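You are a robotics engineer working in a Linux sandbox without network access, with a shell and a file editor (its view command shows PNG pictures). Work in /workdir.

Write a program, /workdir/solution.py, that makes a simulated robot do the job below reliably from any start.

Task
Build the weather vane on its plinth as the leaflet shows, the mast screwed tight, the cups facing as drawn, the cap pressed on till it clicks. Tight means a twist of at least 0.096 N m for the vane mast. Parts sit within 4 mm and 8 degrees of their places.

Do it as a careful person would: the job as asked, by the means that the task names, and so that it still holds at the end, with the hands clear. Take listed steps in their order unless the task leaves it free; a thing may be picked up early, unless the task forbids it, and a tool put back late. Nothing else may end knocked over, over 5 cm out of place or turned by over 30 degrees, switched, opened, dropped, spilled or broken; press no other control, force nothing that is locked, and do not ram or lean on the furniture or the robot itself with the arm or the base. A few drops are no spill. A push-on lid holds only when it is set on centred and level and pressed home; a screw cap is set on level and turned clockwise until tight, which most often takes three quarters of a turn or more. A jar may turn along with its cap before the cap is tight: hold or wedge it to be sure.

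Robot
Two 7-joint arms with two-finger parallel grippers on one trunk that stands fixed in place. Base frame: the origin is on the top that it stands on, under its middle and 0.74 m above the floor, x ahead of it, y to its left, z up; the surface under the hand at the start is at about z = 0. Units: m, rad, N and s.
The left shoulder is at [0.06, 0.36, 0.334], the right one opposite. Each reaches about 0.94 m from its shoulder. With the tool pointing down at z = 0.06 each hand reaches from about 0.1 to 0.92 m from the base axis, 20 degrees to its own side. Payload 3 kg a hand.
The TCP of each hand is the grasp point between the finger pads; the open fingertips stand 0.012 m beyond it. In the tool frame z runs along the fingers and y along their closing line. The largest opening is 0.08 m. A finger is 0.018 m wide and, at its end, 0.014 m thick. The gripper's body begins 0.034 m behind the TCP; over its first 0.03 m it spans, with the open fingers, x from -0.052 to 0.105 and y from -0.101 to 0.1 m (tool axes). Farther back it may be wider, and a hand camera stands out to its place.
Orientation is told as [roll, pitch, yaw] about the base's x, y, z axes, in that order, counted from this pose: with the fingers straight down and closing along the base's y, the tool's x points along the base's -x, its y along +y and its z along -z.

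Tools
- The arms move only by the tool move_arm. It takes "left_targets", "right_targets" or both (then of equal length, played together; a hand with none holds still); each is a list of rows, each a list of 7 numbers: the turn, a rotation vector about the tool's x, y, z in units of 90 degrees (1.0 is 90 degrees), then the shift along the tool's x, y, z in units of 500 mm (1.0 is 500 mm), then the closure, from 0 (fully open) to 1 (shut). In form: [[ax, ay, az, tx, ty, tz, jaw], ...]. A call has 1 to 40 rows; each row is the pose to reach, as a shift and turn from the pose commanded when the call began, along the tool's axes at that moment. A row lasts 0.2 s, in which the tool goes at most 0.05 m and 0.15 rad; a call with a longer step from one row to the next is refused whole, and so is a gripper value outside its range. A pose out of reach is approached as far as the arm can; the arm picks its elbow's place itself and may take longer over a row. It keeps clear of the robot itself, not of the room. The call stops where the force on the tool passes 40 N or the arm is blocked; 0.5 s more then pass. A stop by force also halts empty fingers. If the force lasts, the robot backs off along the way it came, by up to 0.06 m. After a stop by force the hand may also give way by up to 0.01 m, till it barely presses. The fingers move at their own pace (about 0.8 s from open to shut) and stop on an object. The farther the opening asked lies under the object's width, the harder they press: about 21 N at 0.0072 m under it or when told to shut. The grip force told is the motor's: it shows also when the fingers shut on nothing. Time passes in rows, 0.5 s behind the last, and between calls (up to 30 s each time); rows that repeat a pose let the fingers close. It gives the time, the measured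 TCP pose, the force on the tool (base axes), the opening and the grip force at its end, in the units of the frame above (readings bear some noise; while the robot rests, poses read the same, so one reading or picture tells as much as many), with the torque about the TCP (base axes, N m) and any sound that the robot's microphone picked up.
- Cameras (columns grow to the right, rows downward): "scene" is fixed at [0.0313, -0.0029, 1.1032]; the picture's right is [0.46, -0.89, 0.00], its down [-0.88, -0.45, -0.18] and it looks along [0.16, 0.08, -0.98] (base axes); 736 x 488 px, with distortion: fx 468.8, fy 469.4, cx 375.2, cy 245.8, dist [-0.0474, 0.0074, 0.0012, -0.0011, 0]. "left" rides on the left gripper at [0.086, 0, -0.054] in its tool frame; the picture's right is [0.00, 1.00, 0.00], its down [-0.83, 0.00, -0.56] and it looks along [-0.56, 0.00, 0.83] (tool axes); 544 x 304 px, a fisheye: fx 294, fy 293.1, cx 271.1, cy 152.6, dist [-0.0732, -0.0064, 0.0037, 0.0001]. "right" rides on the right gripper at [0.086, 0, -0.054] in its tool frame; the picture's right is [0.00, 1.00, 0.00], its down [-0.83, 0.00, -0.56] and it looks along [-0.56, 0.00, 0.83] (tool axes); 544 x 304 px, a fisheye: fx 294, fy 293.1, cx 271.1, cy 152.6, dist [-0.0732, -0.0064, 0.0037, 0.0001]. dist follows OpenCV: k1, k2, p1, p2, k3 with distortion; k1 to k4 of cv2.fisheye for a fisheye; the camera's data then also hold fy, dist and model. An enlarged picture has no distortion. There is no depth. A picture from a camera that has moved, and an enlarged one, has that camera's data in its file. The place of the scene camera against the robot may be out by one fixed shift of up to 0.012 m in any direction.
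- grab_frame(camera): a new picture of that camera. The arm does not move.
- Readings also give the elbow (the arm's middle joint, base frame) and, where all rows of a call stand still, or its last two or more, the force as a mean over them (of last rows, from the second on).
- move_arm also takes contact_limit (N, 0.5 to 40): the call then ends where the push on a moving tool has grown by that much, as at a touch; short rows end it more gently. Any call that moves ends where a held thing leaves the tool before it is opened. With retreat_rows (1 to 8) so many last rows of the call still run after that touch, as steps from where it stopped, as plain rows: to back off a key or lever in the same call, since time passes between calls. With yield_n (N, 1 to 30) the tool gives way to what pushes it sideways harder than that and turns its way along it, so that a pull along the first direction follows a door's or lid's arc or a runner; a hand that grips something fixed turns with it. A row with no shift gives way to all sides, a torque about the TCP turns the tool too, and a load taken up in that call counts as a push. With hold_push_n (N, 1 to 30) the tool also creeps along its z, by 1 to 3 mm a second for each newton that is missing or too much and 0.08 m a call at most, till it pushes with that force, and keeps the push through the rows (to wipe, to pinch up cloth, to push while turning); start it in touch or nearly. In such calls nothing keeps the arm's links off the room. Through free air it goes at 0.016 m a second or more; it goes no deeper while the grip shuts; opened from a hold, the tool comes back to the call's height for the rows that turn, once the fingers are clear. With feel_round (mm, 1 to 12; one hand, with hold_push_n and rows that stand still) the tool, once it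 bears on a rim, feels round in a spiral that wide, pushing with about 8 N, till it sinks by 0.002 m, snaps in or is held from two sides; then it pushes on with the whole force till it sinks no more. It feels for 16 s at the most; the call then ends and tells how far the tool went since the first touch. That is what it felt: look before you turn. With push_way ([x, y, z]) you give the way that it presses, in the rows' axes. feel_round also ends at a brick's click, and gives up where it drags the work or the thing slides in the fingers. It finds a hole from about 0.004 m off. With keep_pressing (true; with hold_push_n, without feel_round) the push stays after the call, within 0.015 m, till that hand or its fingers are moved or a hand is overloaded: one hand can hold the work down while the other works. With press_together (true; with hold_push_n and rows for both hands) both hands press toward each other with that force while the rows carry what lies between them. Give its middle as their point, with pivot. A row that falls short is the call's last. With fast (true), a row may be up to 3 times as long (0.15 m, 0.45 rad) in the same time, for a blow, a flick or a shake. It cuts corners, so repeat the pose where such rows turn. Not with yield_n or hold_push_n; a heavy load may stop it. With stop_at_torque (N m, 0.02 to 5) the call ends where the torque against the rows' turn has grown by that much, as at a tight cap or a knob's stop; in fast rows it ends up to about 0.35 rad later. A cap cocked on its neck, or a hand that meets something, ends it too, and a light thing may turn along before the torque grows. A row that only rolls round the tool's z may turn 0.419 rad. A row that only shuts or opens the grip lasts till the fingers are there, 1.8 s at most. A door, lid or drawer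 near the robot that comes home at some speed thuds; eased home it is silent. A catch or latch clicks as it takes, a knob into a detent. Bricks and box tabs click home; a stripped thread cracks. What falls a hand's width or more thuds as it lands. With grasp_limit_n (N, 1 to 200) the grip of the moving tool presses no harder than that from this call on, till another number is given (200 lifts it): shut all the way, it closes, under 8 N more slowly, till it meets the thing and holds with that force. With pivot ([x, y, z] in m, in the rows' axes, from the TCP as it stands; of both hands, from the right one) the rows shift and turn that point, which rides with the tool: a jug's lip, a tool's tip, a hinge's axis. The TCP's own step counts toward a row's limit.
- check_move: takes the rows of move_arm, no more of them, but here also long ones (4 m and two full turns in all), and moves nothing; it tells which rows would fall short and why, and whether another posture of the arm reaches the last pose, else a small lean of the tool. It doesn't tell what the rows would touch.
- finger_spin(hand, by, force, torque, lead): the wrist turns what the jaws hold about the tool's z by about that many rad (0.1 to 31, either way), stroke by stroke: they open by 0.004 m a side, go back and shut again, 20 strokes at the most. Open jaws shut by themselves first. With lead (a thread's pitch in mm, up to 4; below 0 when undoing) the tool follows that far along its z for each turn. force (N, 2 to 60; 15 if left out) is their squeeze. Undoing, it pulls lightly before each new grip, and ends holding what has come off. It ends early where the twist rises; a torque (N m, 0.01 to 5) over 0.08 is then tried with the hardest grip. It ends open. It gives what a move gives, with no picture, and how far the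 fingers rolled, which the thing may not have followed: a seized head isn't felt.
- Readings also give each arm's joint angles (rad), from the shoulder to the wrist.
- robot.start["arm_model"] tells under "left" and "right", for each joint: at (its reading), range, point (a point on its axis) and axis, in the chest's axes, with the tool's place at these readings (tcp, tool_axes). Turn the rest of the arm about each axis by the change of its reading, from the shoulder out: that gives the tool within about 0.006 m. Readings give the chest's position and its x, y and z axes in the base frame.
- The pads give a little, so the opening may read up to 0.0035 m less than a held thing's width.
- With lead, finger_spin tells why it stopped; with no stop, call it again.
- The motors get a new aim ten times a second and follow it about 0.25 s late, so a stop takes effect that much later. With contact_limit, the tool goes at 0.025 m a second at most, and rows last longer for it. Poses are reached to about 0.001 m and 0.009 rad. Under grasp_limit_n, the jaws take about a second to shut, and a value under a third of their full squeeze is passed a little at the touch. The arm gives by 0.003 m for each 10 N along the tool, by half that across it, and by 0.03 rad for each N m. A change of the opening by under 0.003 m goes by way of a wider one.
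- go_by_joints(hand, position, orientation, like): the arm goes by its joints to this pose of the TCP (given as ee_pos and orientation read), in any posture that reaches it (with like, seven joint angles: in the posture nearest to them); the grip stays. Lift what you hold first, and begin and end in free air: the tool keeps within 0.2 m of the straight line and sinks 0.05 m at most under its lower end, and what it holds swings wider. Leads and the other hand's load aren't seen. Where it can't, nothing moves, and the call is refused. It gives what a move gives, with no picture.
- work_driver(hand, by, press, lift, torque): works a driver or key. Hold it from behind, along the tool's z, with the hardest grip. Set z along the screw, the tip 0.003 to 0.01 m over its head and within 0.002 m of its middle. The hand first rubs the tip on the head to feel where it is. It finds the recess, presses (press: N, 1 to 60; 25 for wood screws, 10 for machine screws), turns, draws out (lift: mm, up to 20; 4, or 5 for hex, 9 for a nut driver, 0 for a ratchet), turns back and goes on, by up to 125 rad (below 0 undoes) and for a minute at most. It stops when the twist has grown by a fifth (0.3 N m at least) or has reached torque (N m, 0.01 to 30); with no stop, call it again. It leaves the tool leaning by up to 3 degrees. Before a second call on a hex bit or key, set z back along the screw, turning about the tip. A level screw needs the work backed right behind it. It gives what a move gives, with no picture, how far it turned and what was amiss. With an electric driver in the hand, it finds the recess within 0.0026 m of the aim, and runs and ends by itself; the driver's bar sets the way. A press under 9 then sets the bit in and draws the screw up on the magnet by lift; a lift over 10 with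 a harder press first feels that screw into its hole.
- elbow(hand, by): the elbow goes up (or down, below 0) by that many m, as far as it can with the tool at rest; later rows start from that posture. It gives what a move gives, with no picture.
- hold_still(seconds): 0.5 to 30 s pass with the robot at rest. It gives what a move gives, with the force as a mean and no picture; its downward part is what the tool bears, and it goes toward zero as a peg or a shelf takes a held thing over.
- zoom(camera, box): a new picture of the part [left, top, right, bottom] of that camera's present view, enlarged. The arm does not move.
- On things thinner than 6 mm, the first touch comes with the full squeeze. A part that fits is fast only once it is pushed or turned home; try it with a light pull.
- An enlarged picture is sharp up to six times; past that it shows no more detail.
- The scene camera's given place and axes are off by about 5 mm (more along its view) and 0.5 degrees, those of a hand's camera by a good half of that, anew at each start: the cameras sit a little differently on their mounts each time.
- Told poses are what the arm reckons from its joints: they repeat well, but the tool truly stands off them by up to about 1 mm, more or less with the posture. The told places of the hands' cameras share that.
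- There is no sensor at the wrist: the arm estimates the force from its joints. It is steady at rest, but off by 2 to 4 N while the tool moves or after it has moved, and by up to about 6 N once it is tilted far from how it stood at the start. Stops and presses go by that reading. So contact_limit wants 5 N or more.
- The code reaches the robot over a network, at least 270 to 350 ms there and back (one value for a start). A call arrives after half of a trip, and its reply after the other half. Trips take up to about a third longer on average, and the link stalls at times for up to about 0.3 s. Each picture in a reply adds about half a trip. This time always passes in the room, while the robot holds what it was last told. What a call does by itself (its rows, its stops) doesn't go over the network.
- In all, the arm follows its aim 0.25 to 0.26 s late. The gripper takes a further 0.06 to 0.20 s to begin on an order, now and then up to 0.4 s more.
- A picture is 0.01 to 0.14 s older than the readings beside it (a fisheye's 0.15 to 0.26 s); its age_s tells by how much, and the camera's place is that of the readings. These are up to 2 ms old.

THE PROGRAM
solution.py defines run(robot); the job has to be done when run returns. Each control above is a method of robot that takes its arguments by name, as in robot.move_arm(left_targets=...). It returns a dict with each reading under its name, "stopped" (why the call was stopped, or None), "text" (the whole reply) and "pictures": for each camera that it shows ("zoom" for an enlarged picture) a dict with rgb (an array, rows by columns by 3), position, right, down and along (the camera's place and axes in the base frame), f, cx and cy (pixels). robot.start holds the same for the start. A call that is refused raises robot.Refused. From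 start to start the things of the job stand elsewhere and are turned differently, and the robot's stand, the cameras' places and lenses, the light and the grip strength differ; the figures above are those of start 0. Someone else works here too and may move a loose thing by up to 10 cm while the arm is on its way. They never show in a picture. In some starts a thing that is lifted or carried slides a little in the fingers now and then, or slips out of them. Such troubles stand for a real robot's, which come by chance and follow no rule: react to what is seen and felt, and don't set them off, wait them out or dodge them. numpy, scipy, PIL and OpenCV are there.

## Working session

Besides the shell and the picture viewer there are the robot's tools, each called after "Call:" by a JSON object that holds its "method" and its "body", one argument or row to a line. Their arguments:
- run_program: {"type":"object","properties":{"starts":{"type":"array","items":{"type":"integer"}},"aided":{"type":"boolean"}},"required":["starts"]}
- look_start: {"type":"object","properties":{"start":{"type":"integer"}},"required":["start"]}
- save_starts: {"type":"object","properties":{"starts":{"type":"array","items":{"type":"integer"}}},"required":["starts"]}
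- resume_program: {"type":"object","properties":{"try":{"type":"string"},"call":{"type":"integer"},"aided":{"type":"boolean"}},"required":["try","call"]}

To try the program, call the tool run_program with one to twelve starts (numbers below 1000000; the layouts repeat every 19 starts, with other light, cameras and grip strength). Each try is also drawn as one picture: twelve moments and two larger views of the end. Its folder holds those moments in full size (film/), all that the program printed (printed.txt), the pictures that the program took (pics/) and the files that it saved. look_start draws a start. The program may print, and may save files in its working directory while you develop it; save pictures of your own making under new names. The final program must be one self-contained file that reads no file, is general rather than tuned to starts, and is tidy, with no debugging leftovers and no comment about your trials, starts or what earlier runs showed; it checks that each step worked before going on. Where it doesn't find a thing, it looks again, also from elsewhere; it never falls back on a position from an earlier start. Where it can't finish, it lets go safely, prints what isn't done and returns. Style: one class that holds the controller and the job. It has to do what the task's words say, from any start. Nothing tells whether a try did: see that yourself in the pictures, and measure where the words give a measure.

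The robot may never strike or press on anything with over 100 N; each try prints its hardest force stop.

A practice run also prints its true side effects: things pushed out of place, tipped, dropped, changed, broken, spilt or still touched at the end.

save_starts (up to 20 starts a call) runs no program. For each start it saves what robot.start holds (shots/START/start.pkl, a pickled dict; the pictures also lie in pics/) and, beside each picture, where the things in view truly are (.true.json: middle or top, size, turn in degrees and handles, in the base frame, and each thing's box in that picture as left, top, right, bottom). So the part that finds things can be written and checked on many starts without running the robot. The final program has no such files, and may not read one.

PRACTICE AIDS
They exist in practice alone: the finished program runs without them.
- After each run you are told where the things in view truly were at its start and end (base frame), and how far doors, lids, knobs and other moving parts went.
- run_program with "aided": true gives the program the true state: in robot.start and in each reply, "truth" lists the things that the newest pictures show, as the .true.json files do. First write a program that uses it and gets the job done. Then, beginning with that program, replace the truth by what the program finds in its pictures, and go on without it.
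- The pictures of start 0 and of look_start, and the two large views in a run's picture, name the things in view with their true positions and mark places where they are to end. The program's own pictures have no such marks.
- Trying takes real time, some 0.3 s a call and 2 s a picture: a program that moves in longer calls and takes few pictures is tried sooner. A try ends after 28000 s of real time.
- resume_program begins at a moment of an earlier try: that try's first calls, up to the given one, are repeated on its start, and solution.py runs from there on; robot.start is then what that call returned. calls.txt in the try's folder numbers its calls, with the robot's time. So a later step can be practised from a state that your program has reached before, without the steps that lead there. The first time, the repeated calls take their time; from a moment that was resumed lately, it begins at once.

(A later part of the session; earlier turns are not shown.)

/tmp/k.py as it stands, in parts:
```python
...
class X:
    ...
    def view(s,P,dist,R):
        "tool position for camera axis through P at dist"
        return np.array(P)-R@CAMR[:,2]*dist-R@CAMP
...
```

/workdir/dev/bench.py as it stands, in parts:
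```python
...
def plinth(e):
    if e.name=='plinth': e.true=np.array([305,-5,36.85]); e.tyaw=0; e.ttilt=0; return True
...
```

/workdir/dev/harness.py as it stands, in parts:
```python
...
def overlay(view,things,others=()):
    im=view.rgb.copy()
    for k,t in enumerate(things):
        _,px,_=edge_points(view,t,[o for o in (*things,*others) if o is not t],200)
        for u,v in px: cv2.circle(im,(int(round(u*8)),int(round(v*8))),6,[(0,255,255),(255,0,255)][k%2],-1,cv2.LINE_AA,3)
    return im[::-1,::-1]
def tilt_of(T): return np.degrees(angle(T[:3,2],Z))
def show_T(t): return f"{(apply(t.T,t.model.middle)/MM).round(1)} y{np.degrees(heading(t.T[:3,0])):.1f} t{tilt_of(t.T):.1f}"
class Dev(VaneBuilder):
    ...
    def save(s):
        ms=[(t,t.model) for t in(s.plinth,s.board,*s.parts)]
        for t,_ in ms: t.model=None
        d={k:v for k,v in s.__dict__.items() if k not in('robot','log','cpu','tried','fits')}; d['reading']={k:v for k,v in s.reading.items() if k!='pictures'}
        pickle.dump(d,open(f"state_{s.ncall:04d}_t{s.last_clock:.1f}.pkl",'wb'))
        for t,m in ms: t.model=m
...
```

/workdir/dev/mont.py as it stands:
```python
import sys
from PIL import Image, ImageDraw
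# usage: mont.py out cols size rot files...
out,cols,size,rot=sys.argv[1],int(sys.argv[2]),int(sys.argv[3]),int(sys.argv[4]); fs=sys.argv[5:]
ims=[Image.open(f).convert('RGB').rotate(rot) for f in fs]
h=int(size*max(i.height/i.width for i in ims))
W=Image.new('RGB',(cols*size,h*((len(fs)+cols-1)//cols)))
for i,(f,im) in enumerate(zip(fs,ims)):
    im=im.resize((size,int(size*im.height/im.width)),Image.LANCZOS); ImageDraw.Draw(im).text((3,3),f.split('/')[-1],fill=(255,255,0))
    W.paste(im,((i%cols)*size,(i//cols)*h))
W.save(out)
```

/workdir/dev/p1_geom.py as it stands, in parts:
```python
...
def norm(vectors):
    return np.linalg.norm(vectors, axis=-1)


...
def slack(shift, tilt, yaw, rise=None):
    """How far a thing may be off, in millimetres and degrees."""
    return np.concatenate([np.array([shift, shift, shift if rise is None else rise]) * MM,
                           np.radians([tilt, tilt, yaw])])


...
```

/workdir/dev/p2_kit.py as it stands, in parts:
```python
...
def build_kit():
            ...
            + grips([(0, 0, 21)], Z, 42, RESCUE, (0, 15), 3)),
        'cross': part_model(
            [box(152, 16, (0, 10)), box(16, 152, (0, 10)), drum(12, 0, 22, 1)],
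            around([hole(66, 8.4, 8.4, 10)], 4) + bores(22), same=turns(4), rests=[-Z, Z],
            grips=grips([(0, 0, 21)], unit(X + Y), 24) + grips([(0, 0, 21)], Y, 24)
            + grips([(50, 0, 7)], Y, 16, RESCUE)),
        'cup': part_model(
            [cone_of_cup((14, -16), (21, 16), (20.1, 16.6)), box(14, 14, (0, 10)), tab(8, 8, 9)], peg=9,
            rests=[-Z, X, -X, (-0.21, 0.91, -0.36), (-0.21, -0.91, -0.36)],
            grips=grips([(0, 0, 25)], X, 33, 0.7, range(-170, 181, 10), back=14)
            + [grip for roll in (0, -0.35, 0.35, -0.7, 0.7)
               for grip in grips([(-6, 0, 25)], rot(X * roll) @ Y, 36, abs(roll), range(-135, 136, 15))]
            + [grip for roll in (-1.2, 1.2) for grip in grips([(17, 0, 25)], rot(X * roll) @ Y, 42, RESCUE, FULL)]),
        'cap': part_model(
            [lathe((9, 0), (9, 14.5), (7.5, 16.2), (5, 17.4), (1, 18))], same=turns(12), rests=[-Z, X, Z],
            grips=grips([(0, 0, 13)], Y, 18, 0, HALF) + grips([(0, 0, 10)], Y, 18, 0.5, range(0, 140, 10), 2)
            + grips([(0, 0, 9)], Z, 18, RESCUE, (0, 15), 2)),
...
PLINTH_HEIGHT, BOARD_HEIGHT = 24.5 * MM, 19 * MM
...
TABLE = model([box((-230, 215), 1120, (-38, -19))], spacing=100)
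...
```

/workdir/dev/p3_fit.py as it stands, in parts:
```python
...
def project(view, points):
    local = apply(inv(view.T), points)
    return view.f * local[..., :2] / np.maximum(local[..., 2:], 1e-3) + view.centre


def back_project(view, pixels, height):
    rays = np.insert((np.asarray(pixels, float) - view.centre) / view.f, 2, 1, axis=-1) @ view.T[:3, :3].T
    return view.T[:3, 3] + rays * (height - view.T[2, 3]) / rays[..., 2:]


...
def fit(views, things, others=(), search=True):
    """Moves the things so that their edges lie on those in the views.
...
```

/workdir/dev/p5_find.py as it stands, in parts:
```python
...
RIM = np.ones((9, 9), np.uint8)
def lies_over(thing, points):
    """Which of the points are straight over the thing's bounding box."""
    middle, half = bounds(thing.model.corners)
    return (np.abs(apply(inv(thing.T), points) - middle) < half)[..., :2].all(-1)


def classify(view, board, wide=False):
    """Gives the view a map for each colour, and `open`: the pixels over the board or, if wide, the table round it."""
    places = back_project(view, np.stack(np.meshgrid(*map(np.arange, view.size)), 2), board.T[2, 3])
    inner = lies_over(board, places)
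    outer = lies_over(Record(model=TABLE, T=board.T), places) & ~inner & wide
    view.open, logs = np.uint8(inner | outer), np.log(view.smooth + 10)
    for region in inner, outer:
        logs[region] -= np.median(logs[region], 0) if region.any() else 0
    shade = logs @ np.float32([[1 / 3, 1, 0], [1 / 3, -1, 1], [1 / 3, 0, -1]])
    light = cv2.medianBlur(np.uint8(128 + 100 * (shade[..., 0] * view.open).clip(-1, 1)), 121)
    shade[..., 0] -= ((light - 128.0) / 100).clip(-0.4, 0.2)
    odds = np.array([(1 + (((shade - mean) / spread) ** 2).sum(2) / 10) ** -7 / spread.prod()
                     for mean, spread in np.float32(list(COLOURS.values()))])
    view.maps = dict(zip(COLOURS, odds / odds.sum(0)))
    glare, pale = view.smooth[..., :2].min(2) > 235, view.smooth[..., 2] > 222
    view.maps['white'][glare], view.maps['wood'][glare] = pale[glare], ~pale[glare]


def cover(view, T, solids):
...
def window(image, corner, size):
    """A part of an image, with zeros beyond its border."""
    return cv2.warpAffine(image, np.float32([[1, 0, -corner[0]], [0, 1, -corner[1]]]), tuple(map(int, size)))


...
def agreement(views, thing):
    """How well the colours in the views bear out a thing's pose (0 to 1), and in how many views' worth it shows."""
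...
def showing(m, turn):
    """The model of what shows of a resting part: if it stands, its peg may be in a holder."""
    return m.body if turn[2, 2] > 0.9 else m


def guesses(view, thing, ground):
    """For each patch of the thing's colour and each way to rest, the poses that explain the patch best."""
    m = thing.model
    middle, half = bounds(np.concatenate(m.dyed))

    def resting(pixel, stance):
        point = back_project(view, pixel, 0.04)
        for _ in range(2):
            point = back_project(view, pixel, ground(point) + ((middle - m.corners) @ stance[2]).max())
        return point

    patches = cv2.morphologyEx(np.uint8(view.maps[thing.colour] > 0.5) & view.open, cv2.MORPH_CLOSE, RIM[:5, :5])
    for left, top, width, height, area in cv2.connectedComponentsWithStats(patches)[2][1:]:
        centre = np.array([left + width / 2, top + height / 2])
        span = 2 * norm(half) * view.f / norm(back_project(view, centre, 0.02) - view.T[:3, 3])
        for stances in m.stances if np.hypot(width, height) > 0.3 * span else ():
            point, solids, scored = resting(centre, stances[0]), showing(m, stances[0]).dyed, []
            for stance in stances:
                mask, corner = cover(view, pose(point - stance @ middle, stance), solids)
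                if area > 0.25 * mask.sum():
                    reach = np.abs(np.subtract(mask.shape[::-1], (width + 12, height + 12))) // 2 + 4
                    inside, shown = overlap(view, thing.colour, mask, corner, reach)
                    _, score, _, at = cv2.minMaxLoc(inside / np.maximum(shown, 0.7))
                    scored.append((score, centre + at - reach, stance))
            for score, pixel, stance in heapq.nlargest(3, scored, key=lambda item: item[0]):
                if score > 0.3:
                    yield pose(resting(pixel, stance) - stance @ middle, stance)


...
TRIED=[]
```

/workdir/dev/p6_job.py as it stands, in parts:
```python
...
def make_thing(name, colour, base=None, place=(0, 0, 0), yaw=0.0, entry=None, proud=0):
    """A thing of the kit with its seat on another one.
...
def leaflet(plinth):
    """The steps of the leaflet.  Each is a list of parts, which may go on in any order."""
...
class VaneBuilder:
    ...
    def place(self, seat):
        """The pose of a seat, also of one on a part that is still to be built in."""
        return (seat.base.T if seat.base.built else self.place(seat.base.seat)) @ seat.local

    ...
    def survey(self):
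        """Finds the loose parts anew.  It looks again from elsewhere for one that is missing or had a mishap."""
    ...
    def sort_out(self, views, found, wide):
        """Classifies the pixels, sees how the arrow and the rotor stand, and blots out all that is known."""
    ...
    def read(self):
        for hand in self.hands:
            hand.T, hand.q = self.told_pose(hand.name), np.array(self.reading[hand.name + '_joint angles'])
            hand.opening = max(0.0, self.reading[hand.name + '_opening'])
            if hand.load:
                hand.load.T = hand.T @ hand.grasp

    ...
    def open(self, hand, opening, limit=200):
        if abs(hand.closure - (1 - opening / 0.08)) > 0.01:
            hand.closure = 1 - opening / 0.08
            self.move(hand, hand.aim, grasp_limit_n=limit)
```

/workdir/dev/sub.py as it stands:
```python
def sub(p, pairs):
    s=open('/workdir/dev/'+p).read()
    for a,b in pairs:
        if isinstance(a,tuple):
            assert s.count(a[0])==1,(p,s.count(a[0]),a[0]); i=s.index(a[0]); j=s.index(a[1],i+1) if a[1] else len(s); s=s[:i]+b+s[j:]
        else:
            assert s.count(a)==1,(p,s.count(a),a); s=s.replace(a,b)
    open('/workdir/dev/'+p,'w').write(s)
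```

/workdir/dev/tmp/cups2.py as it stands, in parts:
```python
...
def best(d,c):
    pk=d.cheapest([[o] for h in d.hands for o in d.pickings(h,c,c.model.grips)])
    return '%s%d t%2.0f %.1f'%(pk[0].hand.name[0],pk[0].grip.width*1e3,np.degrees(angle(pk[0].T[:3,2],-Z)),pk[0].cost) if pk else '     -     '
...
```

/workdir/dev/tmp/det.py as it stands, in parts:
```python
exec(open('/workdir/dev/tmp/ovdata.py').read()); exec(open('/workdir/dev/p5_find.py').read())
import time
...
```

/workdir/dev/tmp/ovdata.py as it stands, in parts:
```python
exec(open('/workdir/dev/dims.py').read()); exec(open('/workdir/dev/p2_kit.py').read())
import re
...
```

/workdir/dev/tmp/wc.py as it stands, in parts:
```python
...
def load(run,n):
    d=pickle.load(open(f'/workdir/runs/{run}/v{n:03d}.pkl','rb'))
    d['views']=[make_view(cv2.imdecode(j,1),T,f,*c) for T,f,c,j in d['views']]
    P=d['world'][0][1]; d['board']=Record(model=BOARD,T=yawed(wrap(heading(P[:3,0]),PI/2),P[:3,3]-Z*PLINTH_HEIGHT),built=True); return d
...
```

```bash
cd /workdir && python3 - <<'EOF'
exec(open('/workdir/dev/sub.py').read())
sub('p2_kit.py',[("rests=[-Z, X, -X, (-0.21, 0.91, -0.36), (-0.21, -0.91, -0.36)],","rests=[-Z, X, -X, (-0.21, 0.91, -0.36), (-0.21, -0.91, -0.36), (-0.21, 0, 0.98)],")])
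sub('p5_find.py',[(("def classify(view, board, wide=False):","    for region in inner, outer:"),
'''def outlined(view, region):
    """The pixels of a region that lie between sharp edges: what shows of a white thing on the pale table."""
    grey = np.uint8((np.log(view.smooth.mean(2) + 10) - 3.6).clip(0, 2) * 127)
    edges = cv2.Canny(grey, 10, 22, L2gradient=True) & cv2.erode(np.uint8(region), RIM[:5, :5])
    filled = cv2.morphologyEx(edges, cv2.MORPH_CLOSE, cv2.getStructuringElement(cv2.MORPH_ELLIPSE, (51, 51)))
    return cv2.morphologyEx(filled, cv2.MORPH_OPEN, RIM) > 0


def classify(view, board, wide=False):
    """Gives the view a map for each colour, and `open`: the pixels over the board or, if wide, the table round it."""
    pixels = np.stack(np.meshgrid(*map(np.arange, view.size)), 2)
    top, foot = (back_project(view, pixels, board.T[2, 3] - depth) for depth in (0, BOARD_HEIGHT))
    inner = lies_over(board, top)
    outer = lies_over(Record(model=TABLE, T=board.T), foot) & ~inner & ~lies_over(board, foot) & wide
    view.open = cv2.erode(np.uint8(inner), RIM[:3, :3]) | cv2.erode(np.uint8(outer), RIM[:5, :5])
    logs = np.log(view.smooth + 10)
'''),
("    view.maps['white'][glare], view.maps['wood'][glare] = pale[glare], ~pale[glare]\n",
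"""    view.maps['white'][glare], view.maps['wood'][glare] = pale[glare], ~pale[glare]
    view.maps['white'][outlined(view, outer) & (norm(shade / (1, 0.15, 0.15)) < 1)] = 1
""")])
EOF
sed -n 15,50p dev/p5_find.py; python3 dev/tmp/wc.py
```

```text
    """Which of the points are straight over the thing's bounding box."""
    middle, half = bounds(thing.model.corners)
    return (np.abs(apply(inv(thing.T), points) - middle) < half)[..., :2].all(-1)


def outlined(view, region):
    """The pixels of a region that lie between sharp edges: what shows of a white thing on the pale table."""
    grey = np.uint8((np.log(view.smooth.mean(2) + 10) - 3.6).clip(0, 2) * 127)
    edges = cv2.Canny(grey, 10, 22, L2gradient=True) & cv2.erode(np.uint8(region), RIM[:5, :5])
    filled = cv2.morphologyEx(edges, cv2.MORPH_CLOSE, cv2.getStructuringElement(cv2.MORPH_ELLIPSE, (51, 51)))
    return cv2.morphologyEx(filled, cv2.MORPH_OPEN, RIM) > 0


def classify(view, board, wide=False):
    """Gives the view a map for each colour, and `open`: the pixels over the board or, if wide, the table round it."""
    pixels = np.stack(np.meshgrid(*map(np.arange, view.size)), 2)
    top, foot = (back_project(view, pixels, board.T[2, 3] - depth) for depth in (0, BOARD_HEIGHT))
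    inner = lies_over(board, top)
    outer = lies_over(Record(model=TABLE, T=board.T), foot) & ~inner & ~lies_over(board, foot) & wide
    view.open = cv2.erode(np.uint8(inner), RIM[:3, :3]) | cv2.erode(np.uint8(outer), RIM[:5, :5])
    logs = np.log(view.smooth + 10)
    for region in inner, outer:
        logs[region] -= np.median(logs[region], 0) if region.any() else 0
    shade = logs @ np.float32([[1 / 3, 1, 0], [1 / 3, -1, 1], [1 / 3, 0, -1]])
    light = cv2.medianBlur(np.uint8(128 + 100 * (shade[..., 0] * view.open).clip(-1, 1)), 121)
    shade[..., 0] -= ((light - 128.0) / 100).clip(-0.4, 0.2)
    odds = np.array([(1 + (((shade - mean) / spread) ** 2).sum(2) / 10) ** -7 / spread.prod()
                     for mean, spread in np.float32(list(COLOURS.values()))])
    view.maps = dict(zip(COLOURS, odds / odds.sum(0)))
    glare, pale = view.smooth[..., :2].min(2) > 235, view.smooth[..., 2] > 222
    view.maps['white'][glare], view.maps['wood'][glare] = pale[glare], ~pale[glare]
    view.maps['white'][outlined(view, outer) & (norm(shade / (1, 0.15, 0.15)) < 1)] = 1


def cover(view, T, solids):
    """The silhouette of some solids with a margin, and the pixel at its top left."""
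```

View /tmp/m.png

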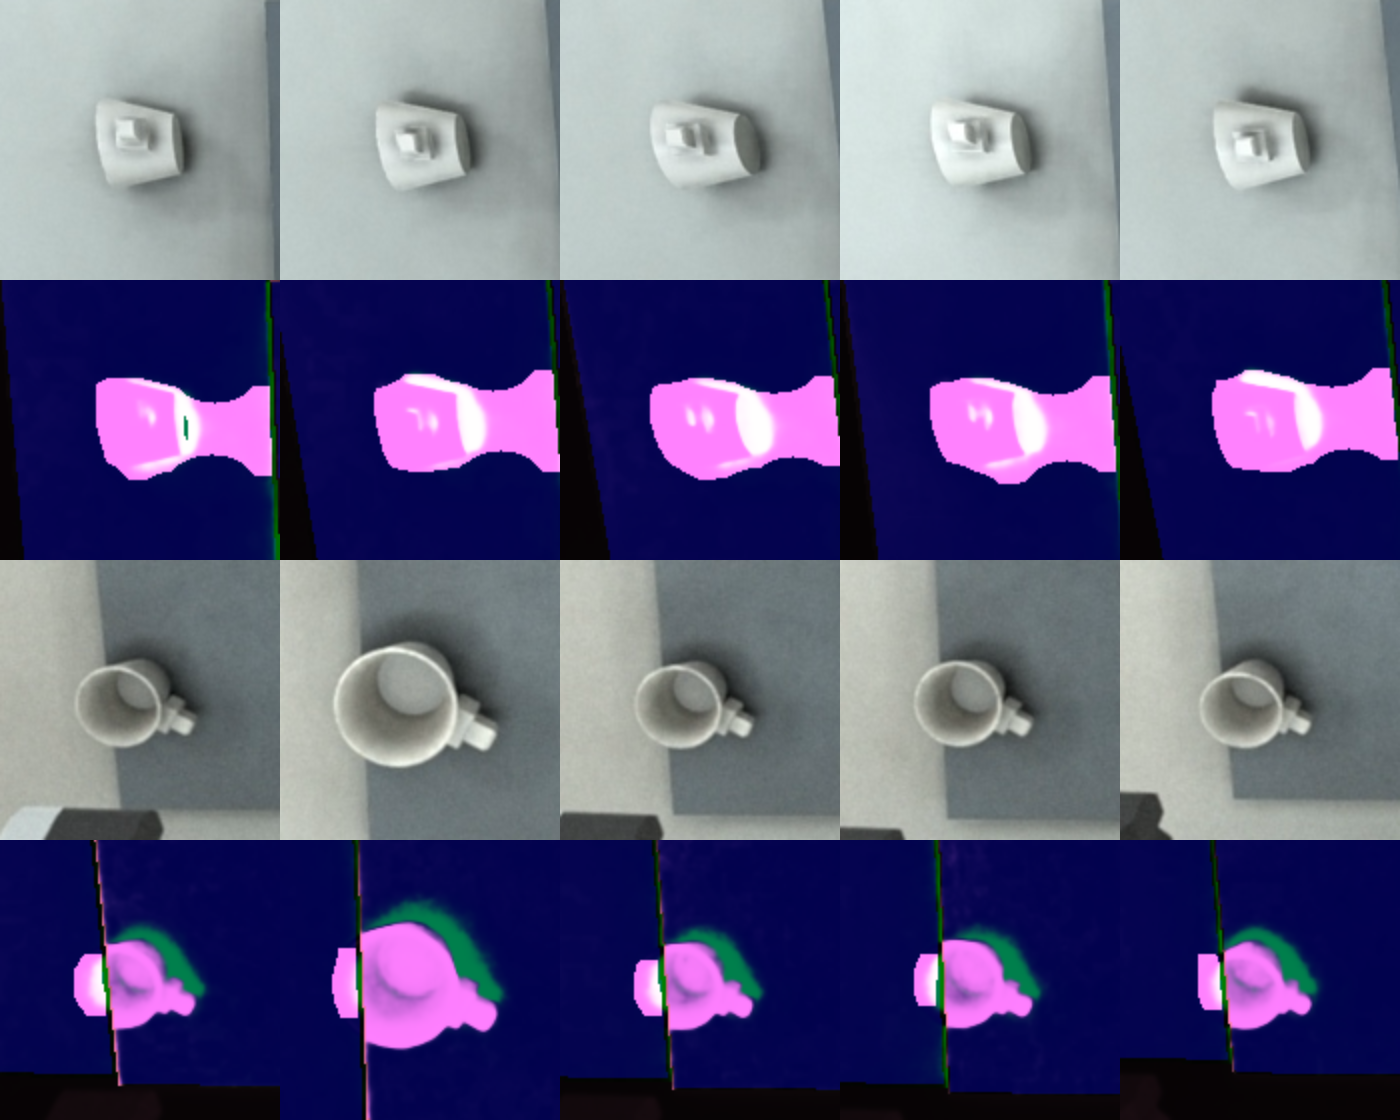

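```bash
cd /workdir && python3 - <<'EOF'
exec(open('/workdir/dev/sub.py').read())
sub('p5_find.py',[(("    edges = cv2.Canny(","\n\ndef classify"),
'''    edges = cv2.Canny(grey, 14, 30, L2gradient=True) & region
    count, labels, boxes, _ = cv2.connectedComponentsWithStats(cv2.dilate(edges, RIM))
    filled = np.zeros_like(edges)
    for label in np.flatnonzero(boxes[:, 2:4].max(1) < 110):
        cv2.fillConvexPoly(filled, cv2.convexHull(cv2.findNonZero(edges * (labels == label))), 1)
    return filled > 0
'''.replace('count, labels','_, labels')),
("    view.open = cv2.erode(np.uint8(inner), RIM[:3, :3]) | cv2.erode(np.uint8(outer), RIM[:5, :5])\n    logs = np.log(view.smooth + 10)\n",
 "    table = cv2.erode(np.uint8(outer), RIM, iterations=2)\n    view.open, logs = cv2.erode(np.uint8(inner), RIM[:3, :3]) | table, np.log(view.smooth + 10)\n"),
("outlined(view, outer)","outlined(view, table)")])
EOF
python3 dev/tmp/wc.py; cat > dev/tmp/wc2.py <<'EOF'
exec(open('/workdir/dev/tmp/wc.py').read().split("if __name__")[0])
class B(VaneBuilder):
    def __init__(s,run,ns):
        s.ds=[load(run,n) for n in ns]; s.k=0; d=s.ds[0]
        s.hands=[Record(T=T,opening=o,load=None) for T,o in d['hands']]
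        s.plinth=make_thing('plinth','brown'); s.steps=leaflet(s.plinth); s.parts=[p for x in s.steps for p in x]; s.plinth.T=d['world'][0][1]
        s.board=d['board']; s.stand=np.zeros((0,4)); s.random=np.random.default_rng(0); s.suspect=None; s.all=[]; s.pins=np.zeros((0,4))
        for p in s.parts:
            for n,T in d['world']:
                if n==p.name and norm((s.place(p.seat)-T)[:3,3])<0.008: p.T=T; p.built=True
    def overview(s,first):
        d=s.ds[s.k]; s.k+=1
        for h,(T,o) in zip(s.hands,d['hands']): h.T=T
        s.all+=d['views']; return d['views']
    def find_part(s,views,part,*a,**k):
        TRIED.clear(); c=time.process_time(); ok=super().find_part(views,part,*a,**k)
        t=max(TRIED,key=lambda t:t.score,default=None)
        if t and part.name=='cup': print('   set',s.k,part.colour,part.name,ok,f'{t.score:.2f} m{t.match:.2f}',show_T(t),f'{time.process_time()-c:.0f}s')
        return ok
ims=[]
for run,pt,nss in(('017_start25',(0.241,-0.487,0.024),((112,113,114,115),(116,117,118,119),(120,121,122,123))),('017_start31',(0.445,-0.399,0.035),((129,130,131,132),(133,134,135,136),(137,138,139,140)))):
    row=[]
    for ns in nss:
        b=B(run,ns); print(run,ns,[(p.colour,p.name) for p in b.parts if not p.built]); b.survey()
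        v=min(b.all,key=lambda v:norm(project(v,np.array(pt))-v.size/2)); c=project(v,np.array(pt)).astype(int)-50
        row.append(cv2.resize(window(np.ascontiguousarray(overlay(v,[p for p in b.parts if not p.built and p.T is not None])[::-1,::-1]),c,(100,100)),None,fx=4,fy=4))
    ims.append(np.hstack(row))
Image.fromarray(np.vstack(ims)).save('/tmp/m2.png')
EOF
OMP_NUM_THREADS=1 python3 dev/tmp/wc2.py; python3 dev/mont.py /tmp/m3.png 2 700 0 /tmp/m.png /tmp/m2.png
```

```text
017_start25 (112, 113, 114, 115) [('white', 'cup'), ('black', 'cap')]
   set 1 white cup False 0.31 m0.66 [330.2 -24.3  75.6] y-22.8 t0.1 3s
   set 2 white cup False 0.44 m0.58 [ 241.2 -475.3   31.6] y-77.3 t24.0 11s
   set 3 white cup True 0.47 m0.57 [ 243.8 -477.2   31.9] y-85.9 t0.1 14s
017_start25 (116, 117, 118, 119) [('white', 'cup'), ('black', 'cap')]
   set 1 white cup False 0.20 m0.53 [331.8   7.9  67.1] y6.6 t167.8 3s
   set 2 white cup True 0.63 m0.73 [ 245.3 -477.7   31.8] y-94.0 t0.0 8s
017_start25 (120, 121, 122, 123) [('white', 'cup'), ('black', 'cap')]
   set 1 white cup False 0.26 m0.49 [330.6 -26.4  75.7] y153.5 t0.0 3s
   set 2 white cup True 0.48 m0.72 [ 238.6 -483.8   17.7] y-89.7 t38.2 10s
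017_start31 (129, 130, 131, 132) [('white', 'cup'), ('black', 'cap')]
   set 1 white cup True 0.58 m0.81 [ 445.3 -398.1   35.6] y88.0 t89.9 4s
017_start31 (133, 134, 135, 136) [('white', 'cup'), ('black', 'cap')]
   set 1 white cup False 0.54 m0.79 [ 444.1 -398.2   35.5] y129.2 t90.0 4s
   set 2 white cup True 0.54 m0.80 [ 444.1 -398.2   35.6] y132.4 t90.0 11s
017_start31 (137, 138, 139, 140) [('white', 'cup'), ('black', 'cap')]
   set 1 white cup False 0.52 m0.72 [ 445.4 -399.5   36.6] y64.7 t90.0 2s
   set 2 white cup True 0.55 m0.76 [ 445.4 -399.5   36.6] y3.4 t89.9 12s
```

View /tmp/m3.png

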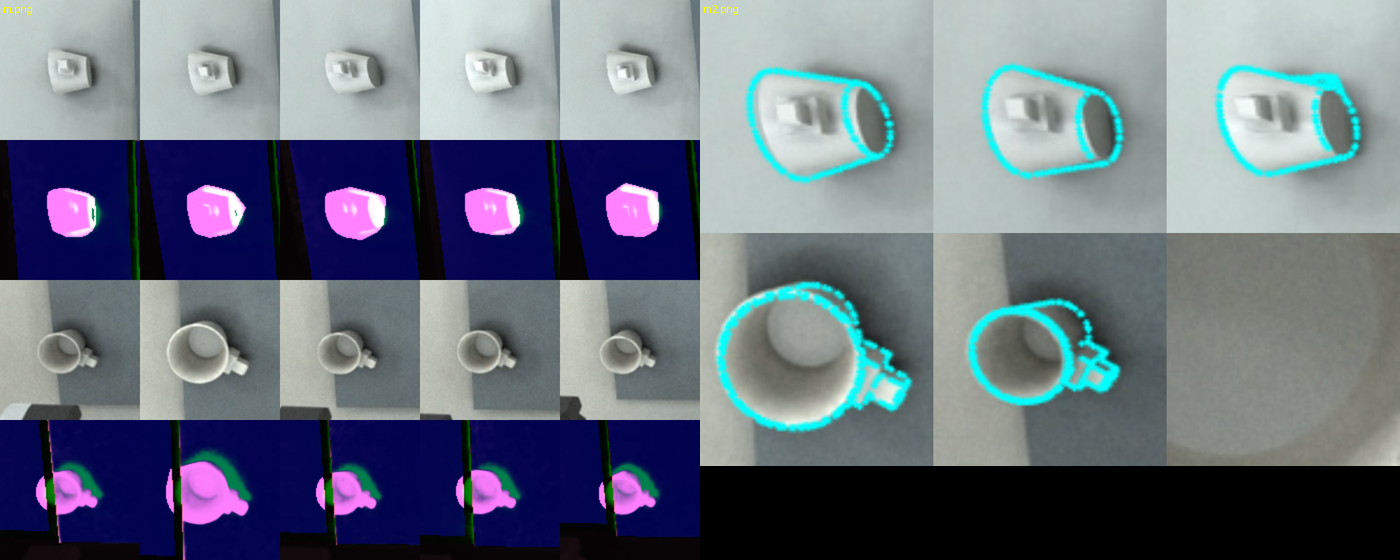

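```bash
cd /workdir && cat > dev/tmp/wc3.py <<'EOF'
exec(open('/workdir/dev/tmp/wc2.py').read().split("ims=[]")[0])
pt=np.array((0.241,-0.487,0.024)); rows=[]
for ns in((112,113),(116,117),(120,121)):
    b=B('017_start25',ns); views=b.overview(0)+b.overview(0); b.sort_out(views,[],True); cup=[p for p in b.parts if not p.built][0]
    gs=[T for v in views for T in guesses(v,cup,b.ground) if norm(T[:3,3]-pt)<0.08]
    cand=lambda T,l=None: Record(model=showing(cup.model,T),colour='white',T=T,slack=l)
    res={}
    for T in sorted(gs,key=lambda T:-agreement(views,cand(T))[0]):
        k=round(tilt_of(T)); res.setdefault(k,[])
        if len(res[k])<3:
            t=cand(T,slack(2.5,0.4,6,1)); b0=agreement(views,t)[0]; fit([v for v in views if agreement([v],t)[1]>0.2],[t],[]); t.b=agreement(views,t)[0]; t.b0=b0; res[k].append(t)
    for k,ts in res.items():
        t=max(ts,key=lambda t:t.b*t.match); print(ns,k,f'b0 {t.b0:.2f} b {t.b:.2f} m {t.match:.2f}',show_T(t))
    t=max(res[168],key=lambda t:t.b*t.match); vs=[v for v in views if agreement([v],t)[1]>0.5]; print(len(vs),[v.T[:3,3].round(2) for v in vs])
    rows.append(np.hstack([cv2.resize(window(np.ascontiguousarray(overlay(v,[t])[::-1,::-1]),project(v,pt).astype(int)-40,(80,80)),None,fx=4,fy=4) for v in (vs*4)[:4]]))
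Image.fromarray(np.vstack(rows)).save('/tmp/m.png')
EOF
OMP_NUM_THREADS=1 python3 dev/tmp/wc3.py
```

```text
(112, 113) 69 b0 0.83 b 0.79 m 0.55 [ 242.8 -492.7   15.1] y67.6 t68.9
(112, 113) 168 b0 0.82 b 0.80 m 0.47 [ 236.9 -488.8   23.9] y65.2 t167.9
(112, 113) 0 b0 0.81 b 0.80 m 0.52 [ 243.6 -477.2   32. ] y-85.7 t0.0
(112, 113) 90 b0 0.80 b 0.77 m 0.55 [ 238.  -490.6   16.5] y-110.0 t89.9
2 [array([ 0.25, -0.29,  0.45]), array([ 0.29, -0.2 ,  0.45])]
(116, 117) 0 b0 0.84 b 0.86 m 0.75 [ 245.2 -478.    31.6] y-92.3 t0.0
(116, 117) 168 b0 0.84 b 0.84 m 0.45 [ 239.7 -490.7   23.7] y26.0 t167.9
(116, 117) 90 b0 0.83 b 0.81 m 0.58 [ 241.2 -492.    16.7] y38.6 t90.0
(116, 117) 69 b0 0.83 b 0.77 m 0.52 [ 239.6 -495.8   15.3] y53.3 t68.9
3 [array([ 0.38, -0.32,  0.46]), array([ 0.38, -0.32,  0.46]), array([ 0.32, -0.21,  0.45])]
(120, 121) 168 b0 0.79 b 0.77 m 0.41 [ 236.9 -490.1   23.8] y6.6 t167.9
(120, 121) 90 b0 0.81 b 0.79 m 0.56 [ 238.4 -490.8   16.6] y-104.7 t89.9
(120, 121) 69 b0 0.80 b 0.76 m 0.51 [ 241.1 -494.6   15.1] y64.4 t68.9
(120, 121) 0 b0 0.79 b 0.79 m 0.53 [ 242.9 -477.5   31.9] y-78.9 t0.0
2 [array([ 0.27, -0.29,  0.45]), array([ 0.32, -0.17,  0.45])]
```

View /tmp/m.png

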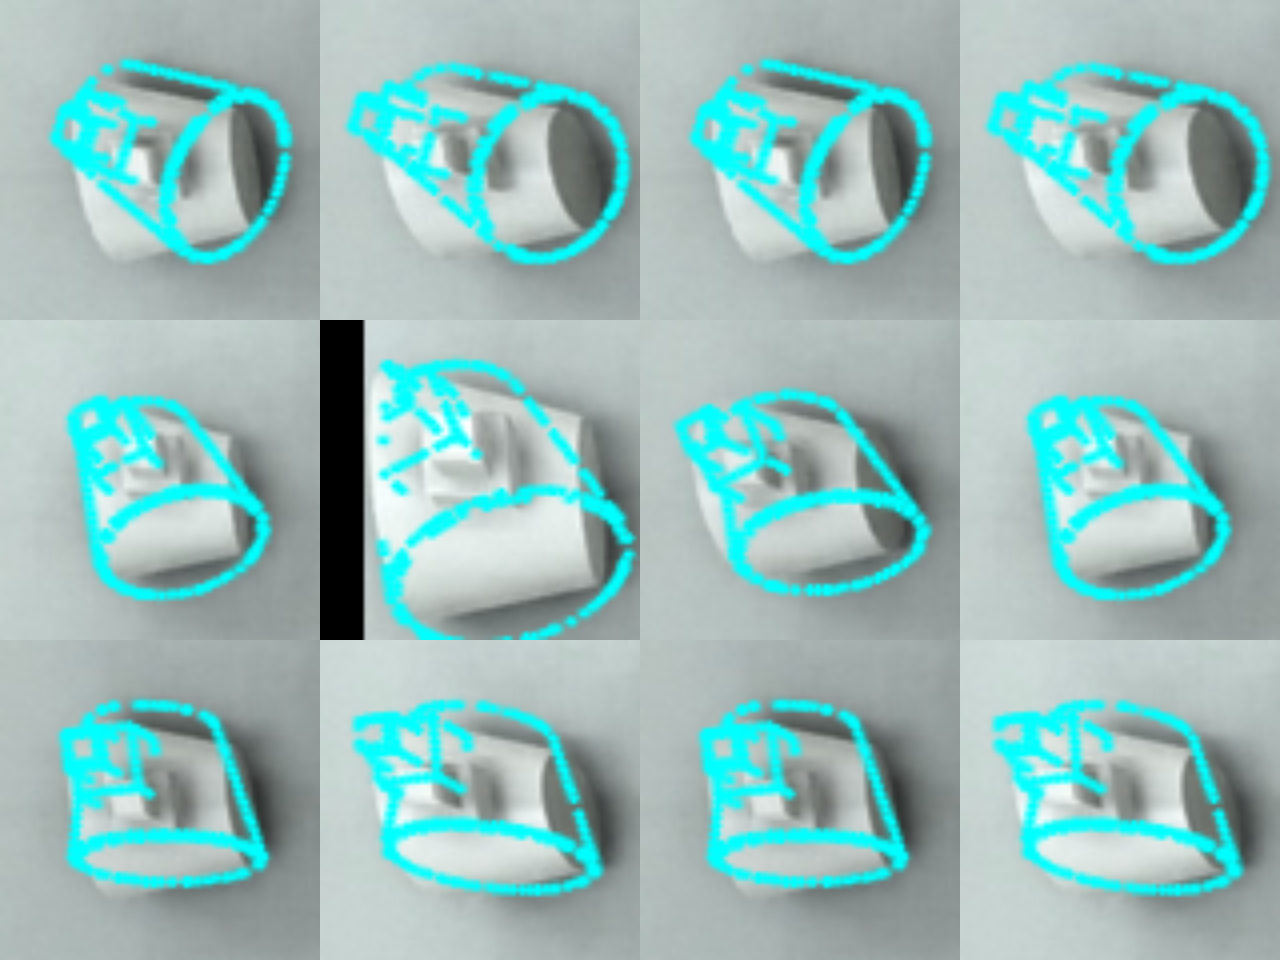

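```bash
cd /workdir && python3 - <<'EOF'
exec(open('/workdir/dev/sub.py').read())
sub('p5_find.py',[("def guesses(view, thing, ground):\n    \"\"\"For each patch of the thing's colour and each way to rest, the poses that explain the patch best.\"\"\"",
"def guesses(view, thing, ground, count=3):\n    \"\"\"For each patch of the thing's colour and each way to rest, so many poses that explain the patch best.\"\"\""),
("heapq.nlargest(3, scored","heapq.nlargest(count, scored")])
EOF
sed -i 's/guesses(v,cup,b.ground)/guesses(v,cup,b.ground,24)/; s/if len(res\[k\])<3:/if all(gap_between(cup.model,T,o.T0)>5*MM for o in res[k]):/; s/t.b0=b0;/t.b0=b0; t.T0=T;/; s/print(ns,k,/print(ns,k,len(ts),round(time.process_time()),/' dev/tmp/wc3.py; OMP_NUM_THREADS=1 python3 dev/tmp/wc3.py
```

```text
(112, 113) 69 106 19 b0 0.78 b 0.76 m 0.74 [ 248.1 -487.8   15.7] y-88.6 t68.9
(112, 113) 168 51 19 b0 0.79 b 0.77 m 0.85 [ 242.1 -486.5   24.1] y-88.1 t168.1
(112, 113) 0 54 19 b0 0.79 b 0.74 m 0.61 [ 243.3 -484.3   32.4] y-168.1 t0.0
(112, 113) 90 106 19 b0 0.79 b 0.79 m 0.56 [ 239.8 -488.7   16.4] y-87.8 t90.0
2 [array([ 0.25, -0.29,  0.45]), array([ 0.29, -0.2 ,  0.45])]
(116, 117) 0 31 32 b0 0.82 b 0.86 m 0.74 [ 245.1 -478.1   31.6] y-90.8 t0.0
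(116, 117) 168 30 32 b0 0.81 b 0.81 m 0.73 [ 241.7 -486.1   24.2] y-89.4 t168.1
(116, 117) 90 56 32 b0 0.83 b 0.81 m 0.58 [ 241.2 -492.    16.7] y38.6 t90.0
(116, 117) 69 60 32 b0 0.79 b 0.78 m 0.57 [ 235.9 -489.5   15.7] y-85.4 t68.9
3 [array([ 0.38, -0.32,  0.46]), array([ 0.38, -0.32,  0.46]), array([ 0.32, -0.21,  0.45])]
(120, 121) 168 40 45 b0 0.79 b 0.78 m 0.83 [ 241.8 -487.1   23.8] y-89.8 t168.0
(120, 121) 90 56 45 b0 0.81 b 0.79 m 0.56 [ 238.4 -490.8   16.6] y-104.7 t89.9
(120, 121) 69 66 45 b0 0.77 b 0.76 m 0.71 [ 235.9 -489.3   14.9] y-87.5 t68.9
(120, 121) 0 44 45 b0 0.77 b 0.79 m 0.55 [ 241.3 -477.4   31.9] y-90.4 t0.0
2 [array([ 0.27, -0.29,  0.45]), array([ 0.32, -0.17,  0.45])]
```

View /tmp/m.png

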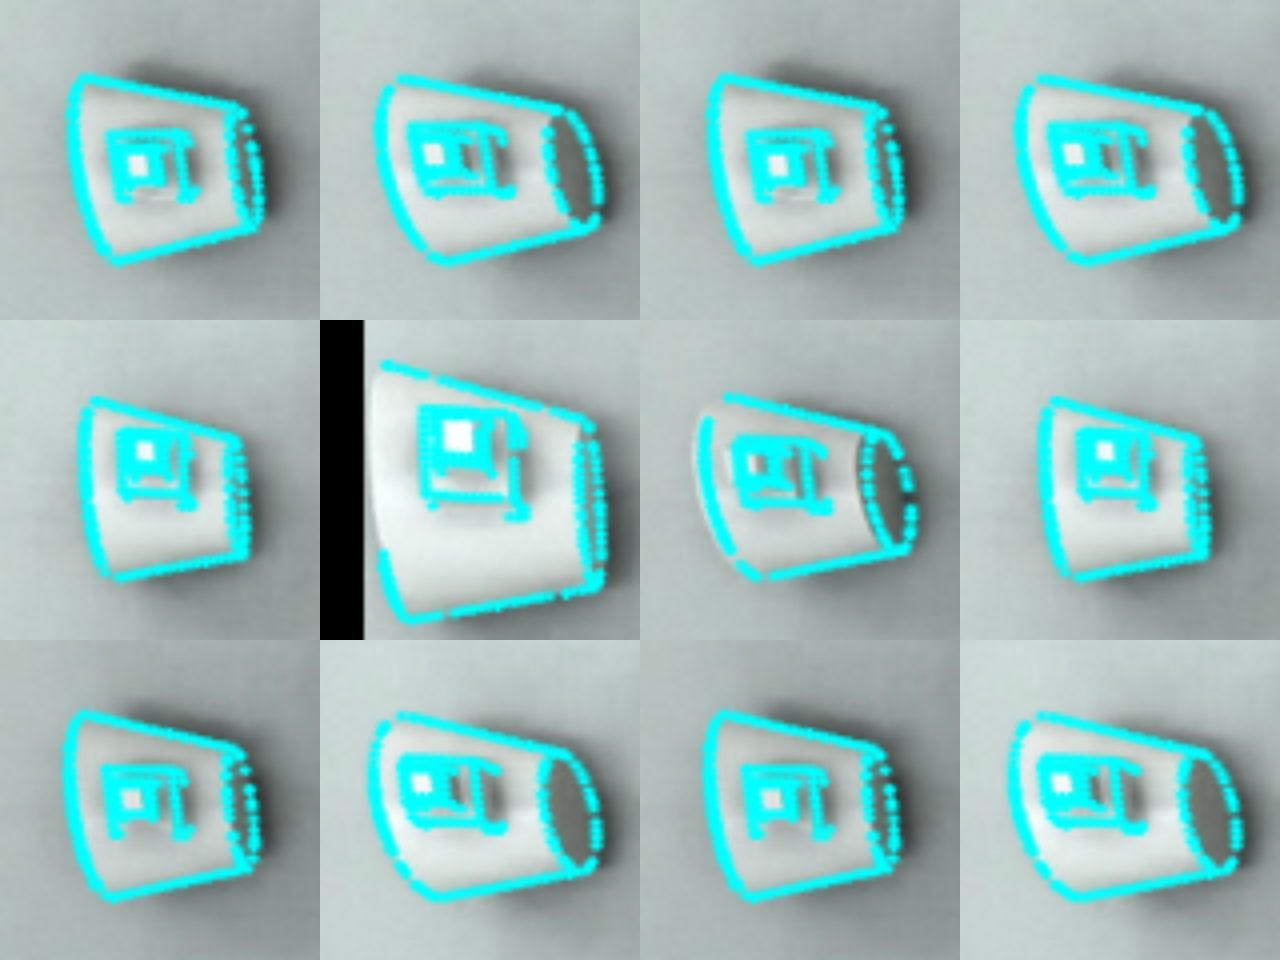

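```bash
cd /workdir && cat dev/fake.py | cut -c1-260; cat dev/inj.py | cut -c1-220
```

```text
"""kinematic stand-in for the robot: checks planning offline (no pictures)"""
import sys,json
src=''.join(open(f'/workdir/dev/{p}.py').read() for p in('p1_geom','p2_kit','p3_fit','p4_arm','p5_find','p6_job','harness'))
exec(compile(src,'all','exec'))
class Fake:
    class Refused(Exception): pass
    def __init__(s,n):
        s.start=pickle.load(open(f'/workdir/shots/{n}/start.pkl','rb'))
        tr=json.load(open(f'/workdir/shots/{n}/pics/000_scene.true.json')); tr=tr if isinstance(tr,list) else tr['things']
        for h in('left','right'):
            try: t2=json.load(open(f'/workdir/shots/{n}/pics/000_{h}.true.json')); tr+=[t for t in(t2 if isinstance(t2,list) else t2['things']) if not any(t['centre']==u['centre'] for u in tr)]
            except FileNotFoundError: pass
        s.start['truth']=tr
        s.r={k:v for k,v in s.start.items()}; s.r['text']=''; s.r['stopped']=None; s.arm={h:make_arm(s.start['arm_model'][h],np.array([0,0,.334])) for h in('left','right')}; s.n=0
    def put(s,h,T,q):
        s.r[h+'_ee_pos']=T[:3,3].round(5).tolist(); s.r[h+'_orientation']=Rotation.from_matrix(T[:3,:3]@TOOL_DOWN).as_euler('xyz').round(5).tolist(); s.r[h+'_joint angles']=list(q); return dict(s.r)
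    def go_by_joints(s,hand,position,orientation,like):
        s.r['clock']+=1.5+np.abs(np.array(like)-s.r[hand+'_joint angles']).max()*1.2; s.n+=1
        return s.put(hand,pose(position,Rotation.from_euler('xyz',orientation).as_matrix()@TOOL_DOWN),like)
    def move_arm(s,**k):
        h='left' if 'left_targets' in k else 'right'; row=np.array(k[h+'_targets'][-1]); assert len(k[h+'_targets'])<=40
        T=pose(s.r[h+'_ee_pos'],Rotation.from_euler('xyz',s.r[h+'_orientation']).as_matrix()@TOOL_DOWN)@pose(row[3:6]*.5,rot(row[:3]*PI/2))
        s.r[h+'_opening']=0.08*(1-row[6]) if row[6]<1 else s.width; s.r['clock']+=1+0.2*len(k[h+'_targets'])
        q,c=inverse(s.arm[h],T,np.array(s.r[h+'_joint angles']))
        if not np.isfinite(c[0]): print('   ?? move out of planned reach',h,T[:3,3].round(3),q.round(2))
        return dict(s.put(h,T,q[0]),text='click' if k.get('contact_limit')==14 else '')
    def finger_spin(s,**k): return dict(s.r,stopped=None,text='',**{'fingers rolled':min(k['by'],9)})
class Off(Dev):
    def save(s): pass
    def zoom(s,*a): return Record()
    def calibrate(s,hand): hand.calibrated=True
    def inspect(s,*a): return True
    def watch(s,*a): return True
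    def feel(s,*a): return 0
    def survey(s):
        s.overview(True)
        if s.plinth.T is None:
            th=[from_truth(t) for t in s.robot.start['truth'] if t['name'] in NAMES]; cups=[t for t in th if t.name=='cup']; cups[RED].colour='red'
            yc=[t for t in th if t.name=='mast'][0].T[1,3]+0.14
            s.plinth.T=pose([0.305,yc-0.005,0.0435]); s.board.T=pose([0.305,yc-0.005,0.019]); s.walls=s.board.T[:2,3]+ROOM
            for p in s.parts:
                t=next(t for t in th if (t.name,t.colour)==(p.name,p.colour)); th=[x for x in th if x is not t]; p.T=t.T
                if t.tilt>30:
                    R=rot(Z*heading(t.T[:3,0]))@aligning(p.model.rests[3 if t.tilt<80 else 2],-Z); c=apply(t.T,p.model.middle)-R@p.model.middle; c[2]=0.019-(p.model.corners@R[2]).min(); p.T=pose(c,R)
        grid=apply(s.board.T,[(x,y,0) for x in np.arange(-0.09,0.171,0.01) for y in np.arange(-0.37,0.371,0.01)])
        pts=np.concatenate([apply(t.T,t.model.points) for t in s.known()])
        s.free=grid[cdist(grid[:,:2],pts[:,:2]).min(1)>0.025]
        s.fixtures=np.concatenate([s.stand,as_balls(apply(s.board.T,LEAFLET),0.008)]); s.unsure=False
    def go_to(s,o):
        s.robot.width=o.grip.width; super().go_to(o)
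        if o.seat: print(f"->{getattr(o.seat.base,'name','board'):6s} tilt {np.degrees(angle(o.T[:3,2],-Z)):.0f} c{o.cost:.1f} drop{o.drop*1e3:.0f} t{s.reading['clock']:.0f} j{s.robot.n} cpu{time.process_time()-s.c0:.0f}")
        else: print(f"  {o.part.name:6s}{o.part.colour:7s}{o.hand.name[0]} w{o.grip.width*1e3:.0f} tilt {np.degrees(angle(o.T[:3,2],-Z)):.0f} c{o.cost:.1f}",end=' ')
RED=0
if __name__=='__main__':
  os.chdir('/tmp')
  for n in map(int,sys.argv[1:]):
    print('start',n); d=Off(Fake(n)); d.c0=time.process_time()
    try: d.build()
    except StopIteration: print('no truth')
    print('END',n,'t%.0f'%d.reading['clock'],'cpu%.0f'%(time.process_time()-d.c0),'j',d.robot.n)
    # ---- drop injection (practice only)
    P={'mast':0.0,'tile':0.35,'bead':0.35,'shaft':0.15,'fin':0.6,'head':0.6,'spacer':0.35,'cross':0.15,'cup':0.4,'cap':0.5}
    def deliver(s,hand,due):
        part=hand.load
        if not hasattr(s,'irnd'): s.irnd=np.random.default_rng(int(abs(s.robot.start['left_ee_pos'][0])*1e4)+SEED)
        if due and not part.spot and not getattr(part,'rolled',False):
            part.rolled=True
            if s.irnd.random()<s.P[part.name]:
                s.inspect(hand,part,HELD); o=s.plan_held(hand,part.seat)
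                if o:
                    s.make_room(o); route=s.route(hand,o.start_q,4)
                    if route:
                        way=np.vstack([hand.q,route]); f=s.irnd.uniform(0.1,1)*len(route); k=int(f)
                        q=way[k]+(f-k)*(way[k+1]-way[k])
                        s.follow(hand,[*route[:k],q],forward(hand.arm,q[None])[0][0])
                        s.note('## INJECT drop',part.colour,part.name,(part.T[:3,3]/MM).round())
                        s.open(hand,hand.opening+0.012); s.open(hand,0)
        super().deliver(hand,due)
    def take_step(s,step):
        try: super().take_step(step)
        except (RuntimeError,s.robot.Refused) as e:
            s.note('## STEP FAILED',step[0].name,e)
            if step[0].name not in('tile','fin','head','cup') or any(h.load for h in s.hands): raise
            lost=[p for p in step if not p.built]; s.parts=[p for p in s.parts if not any(p is l for l in lost)]
            step[:]=[p for p in step if p.built] or step
SEED=0
```

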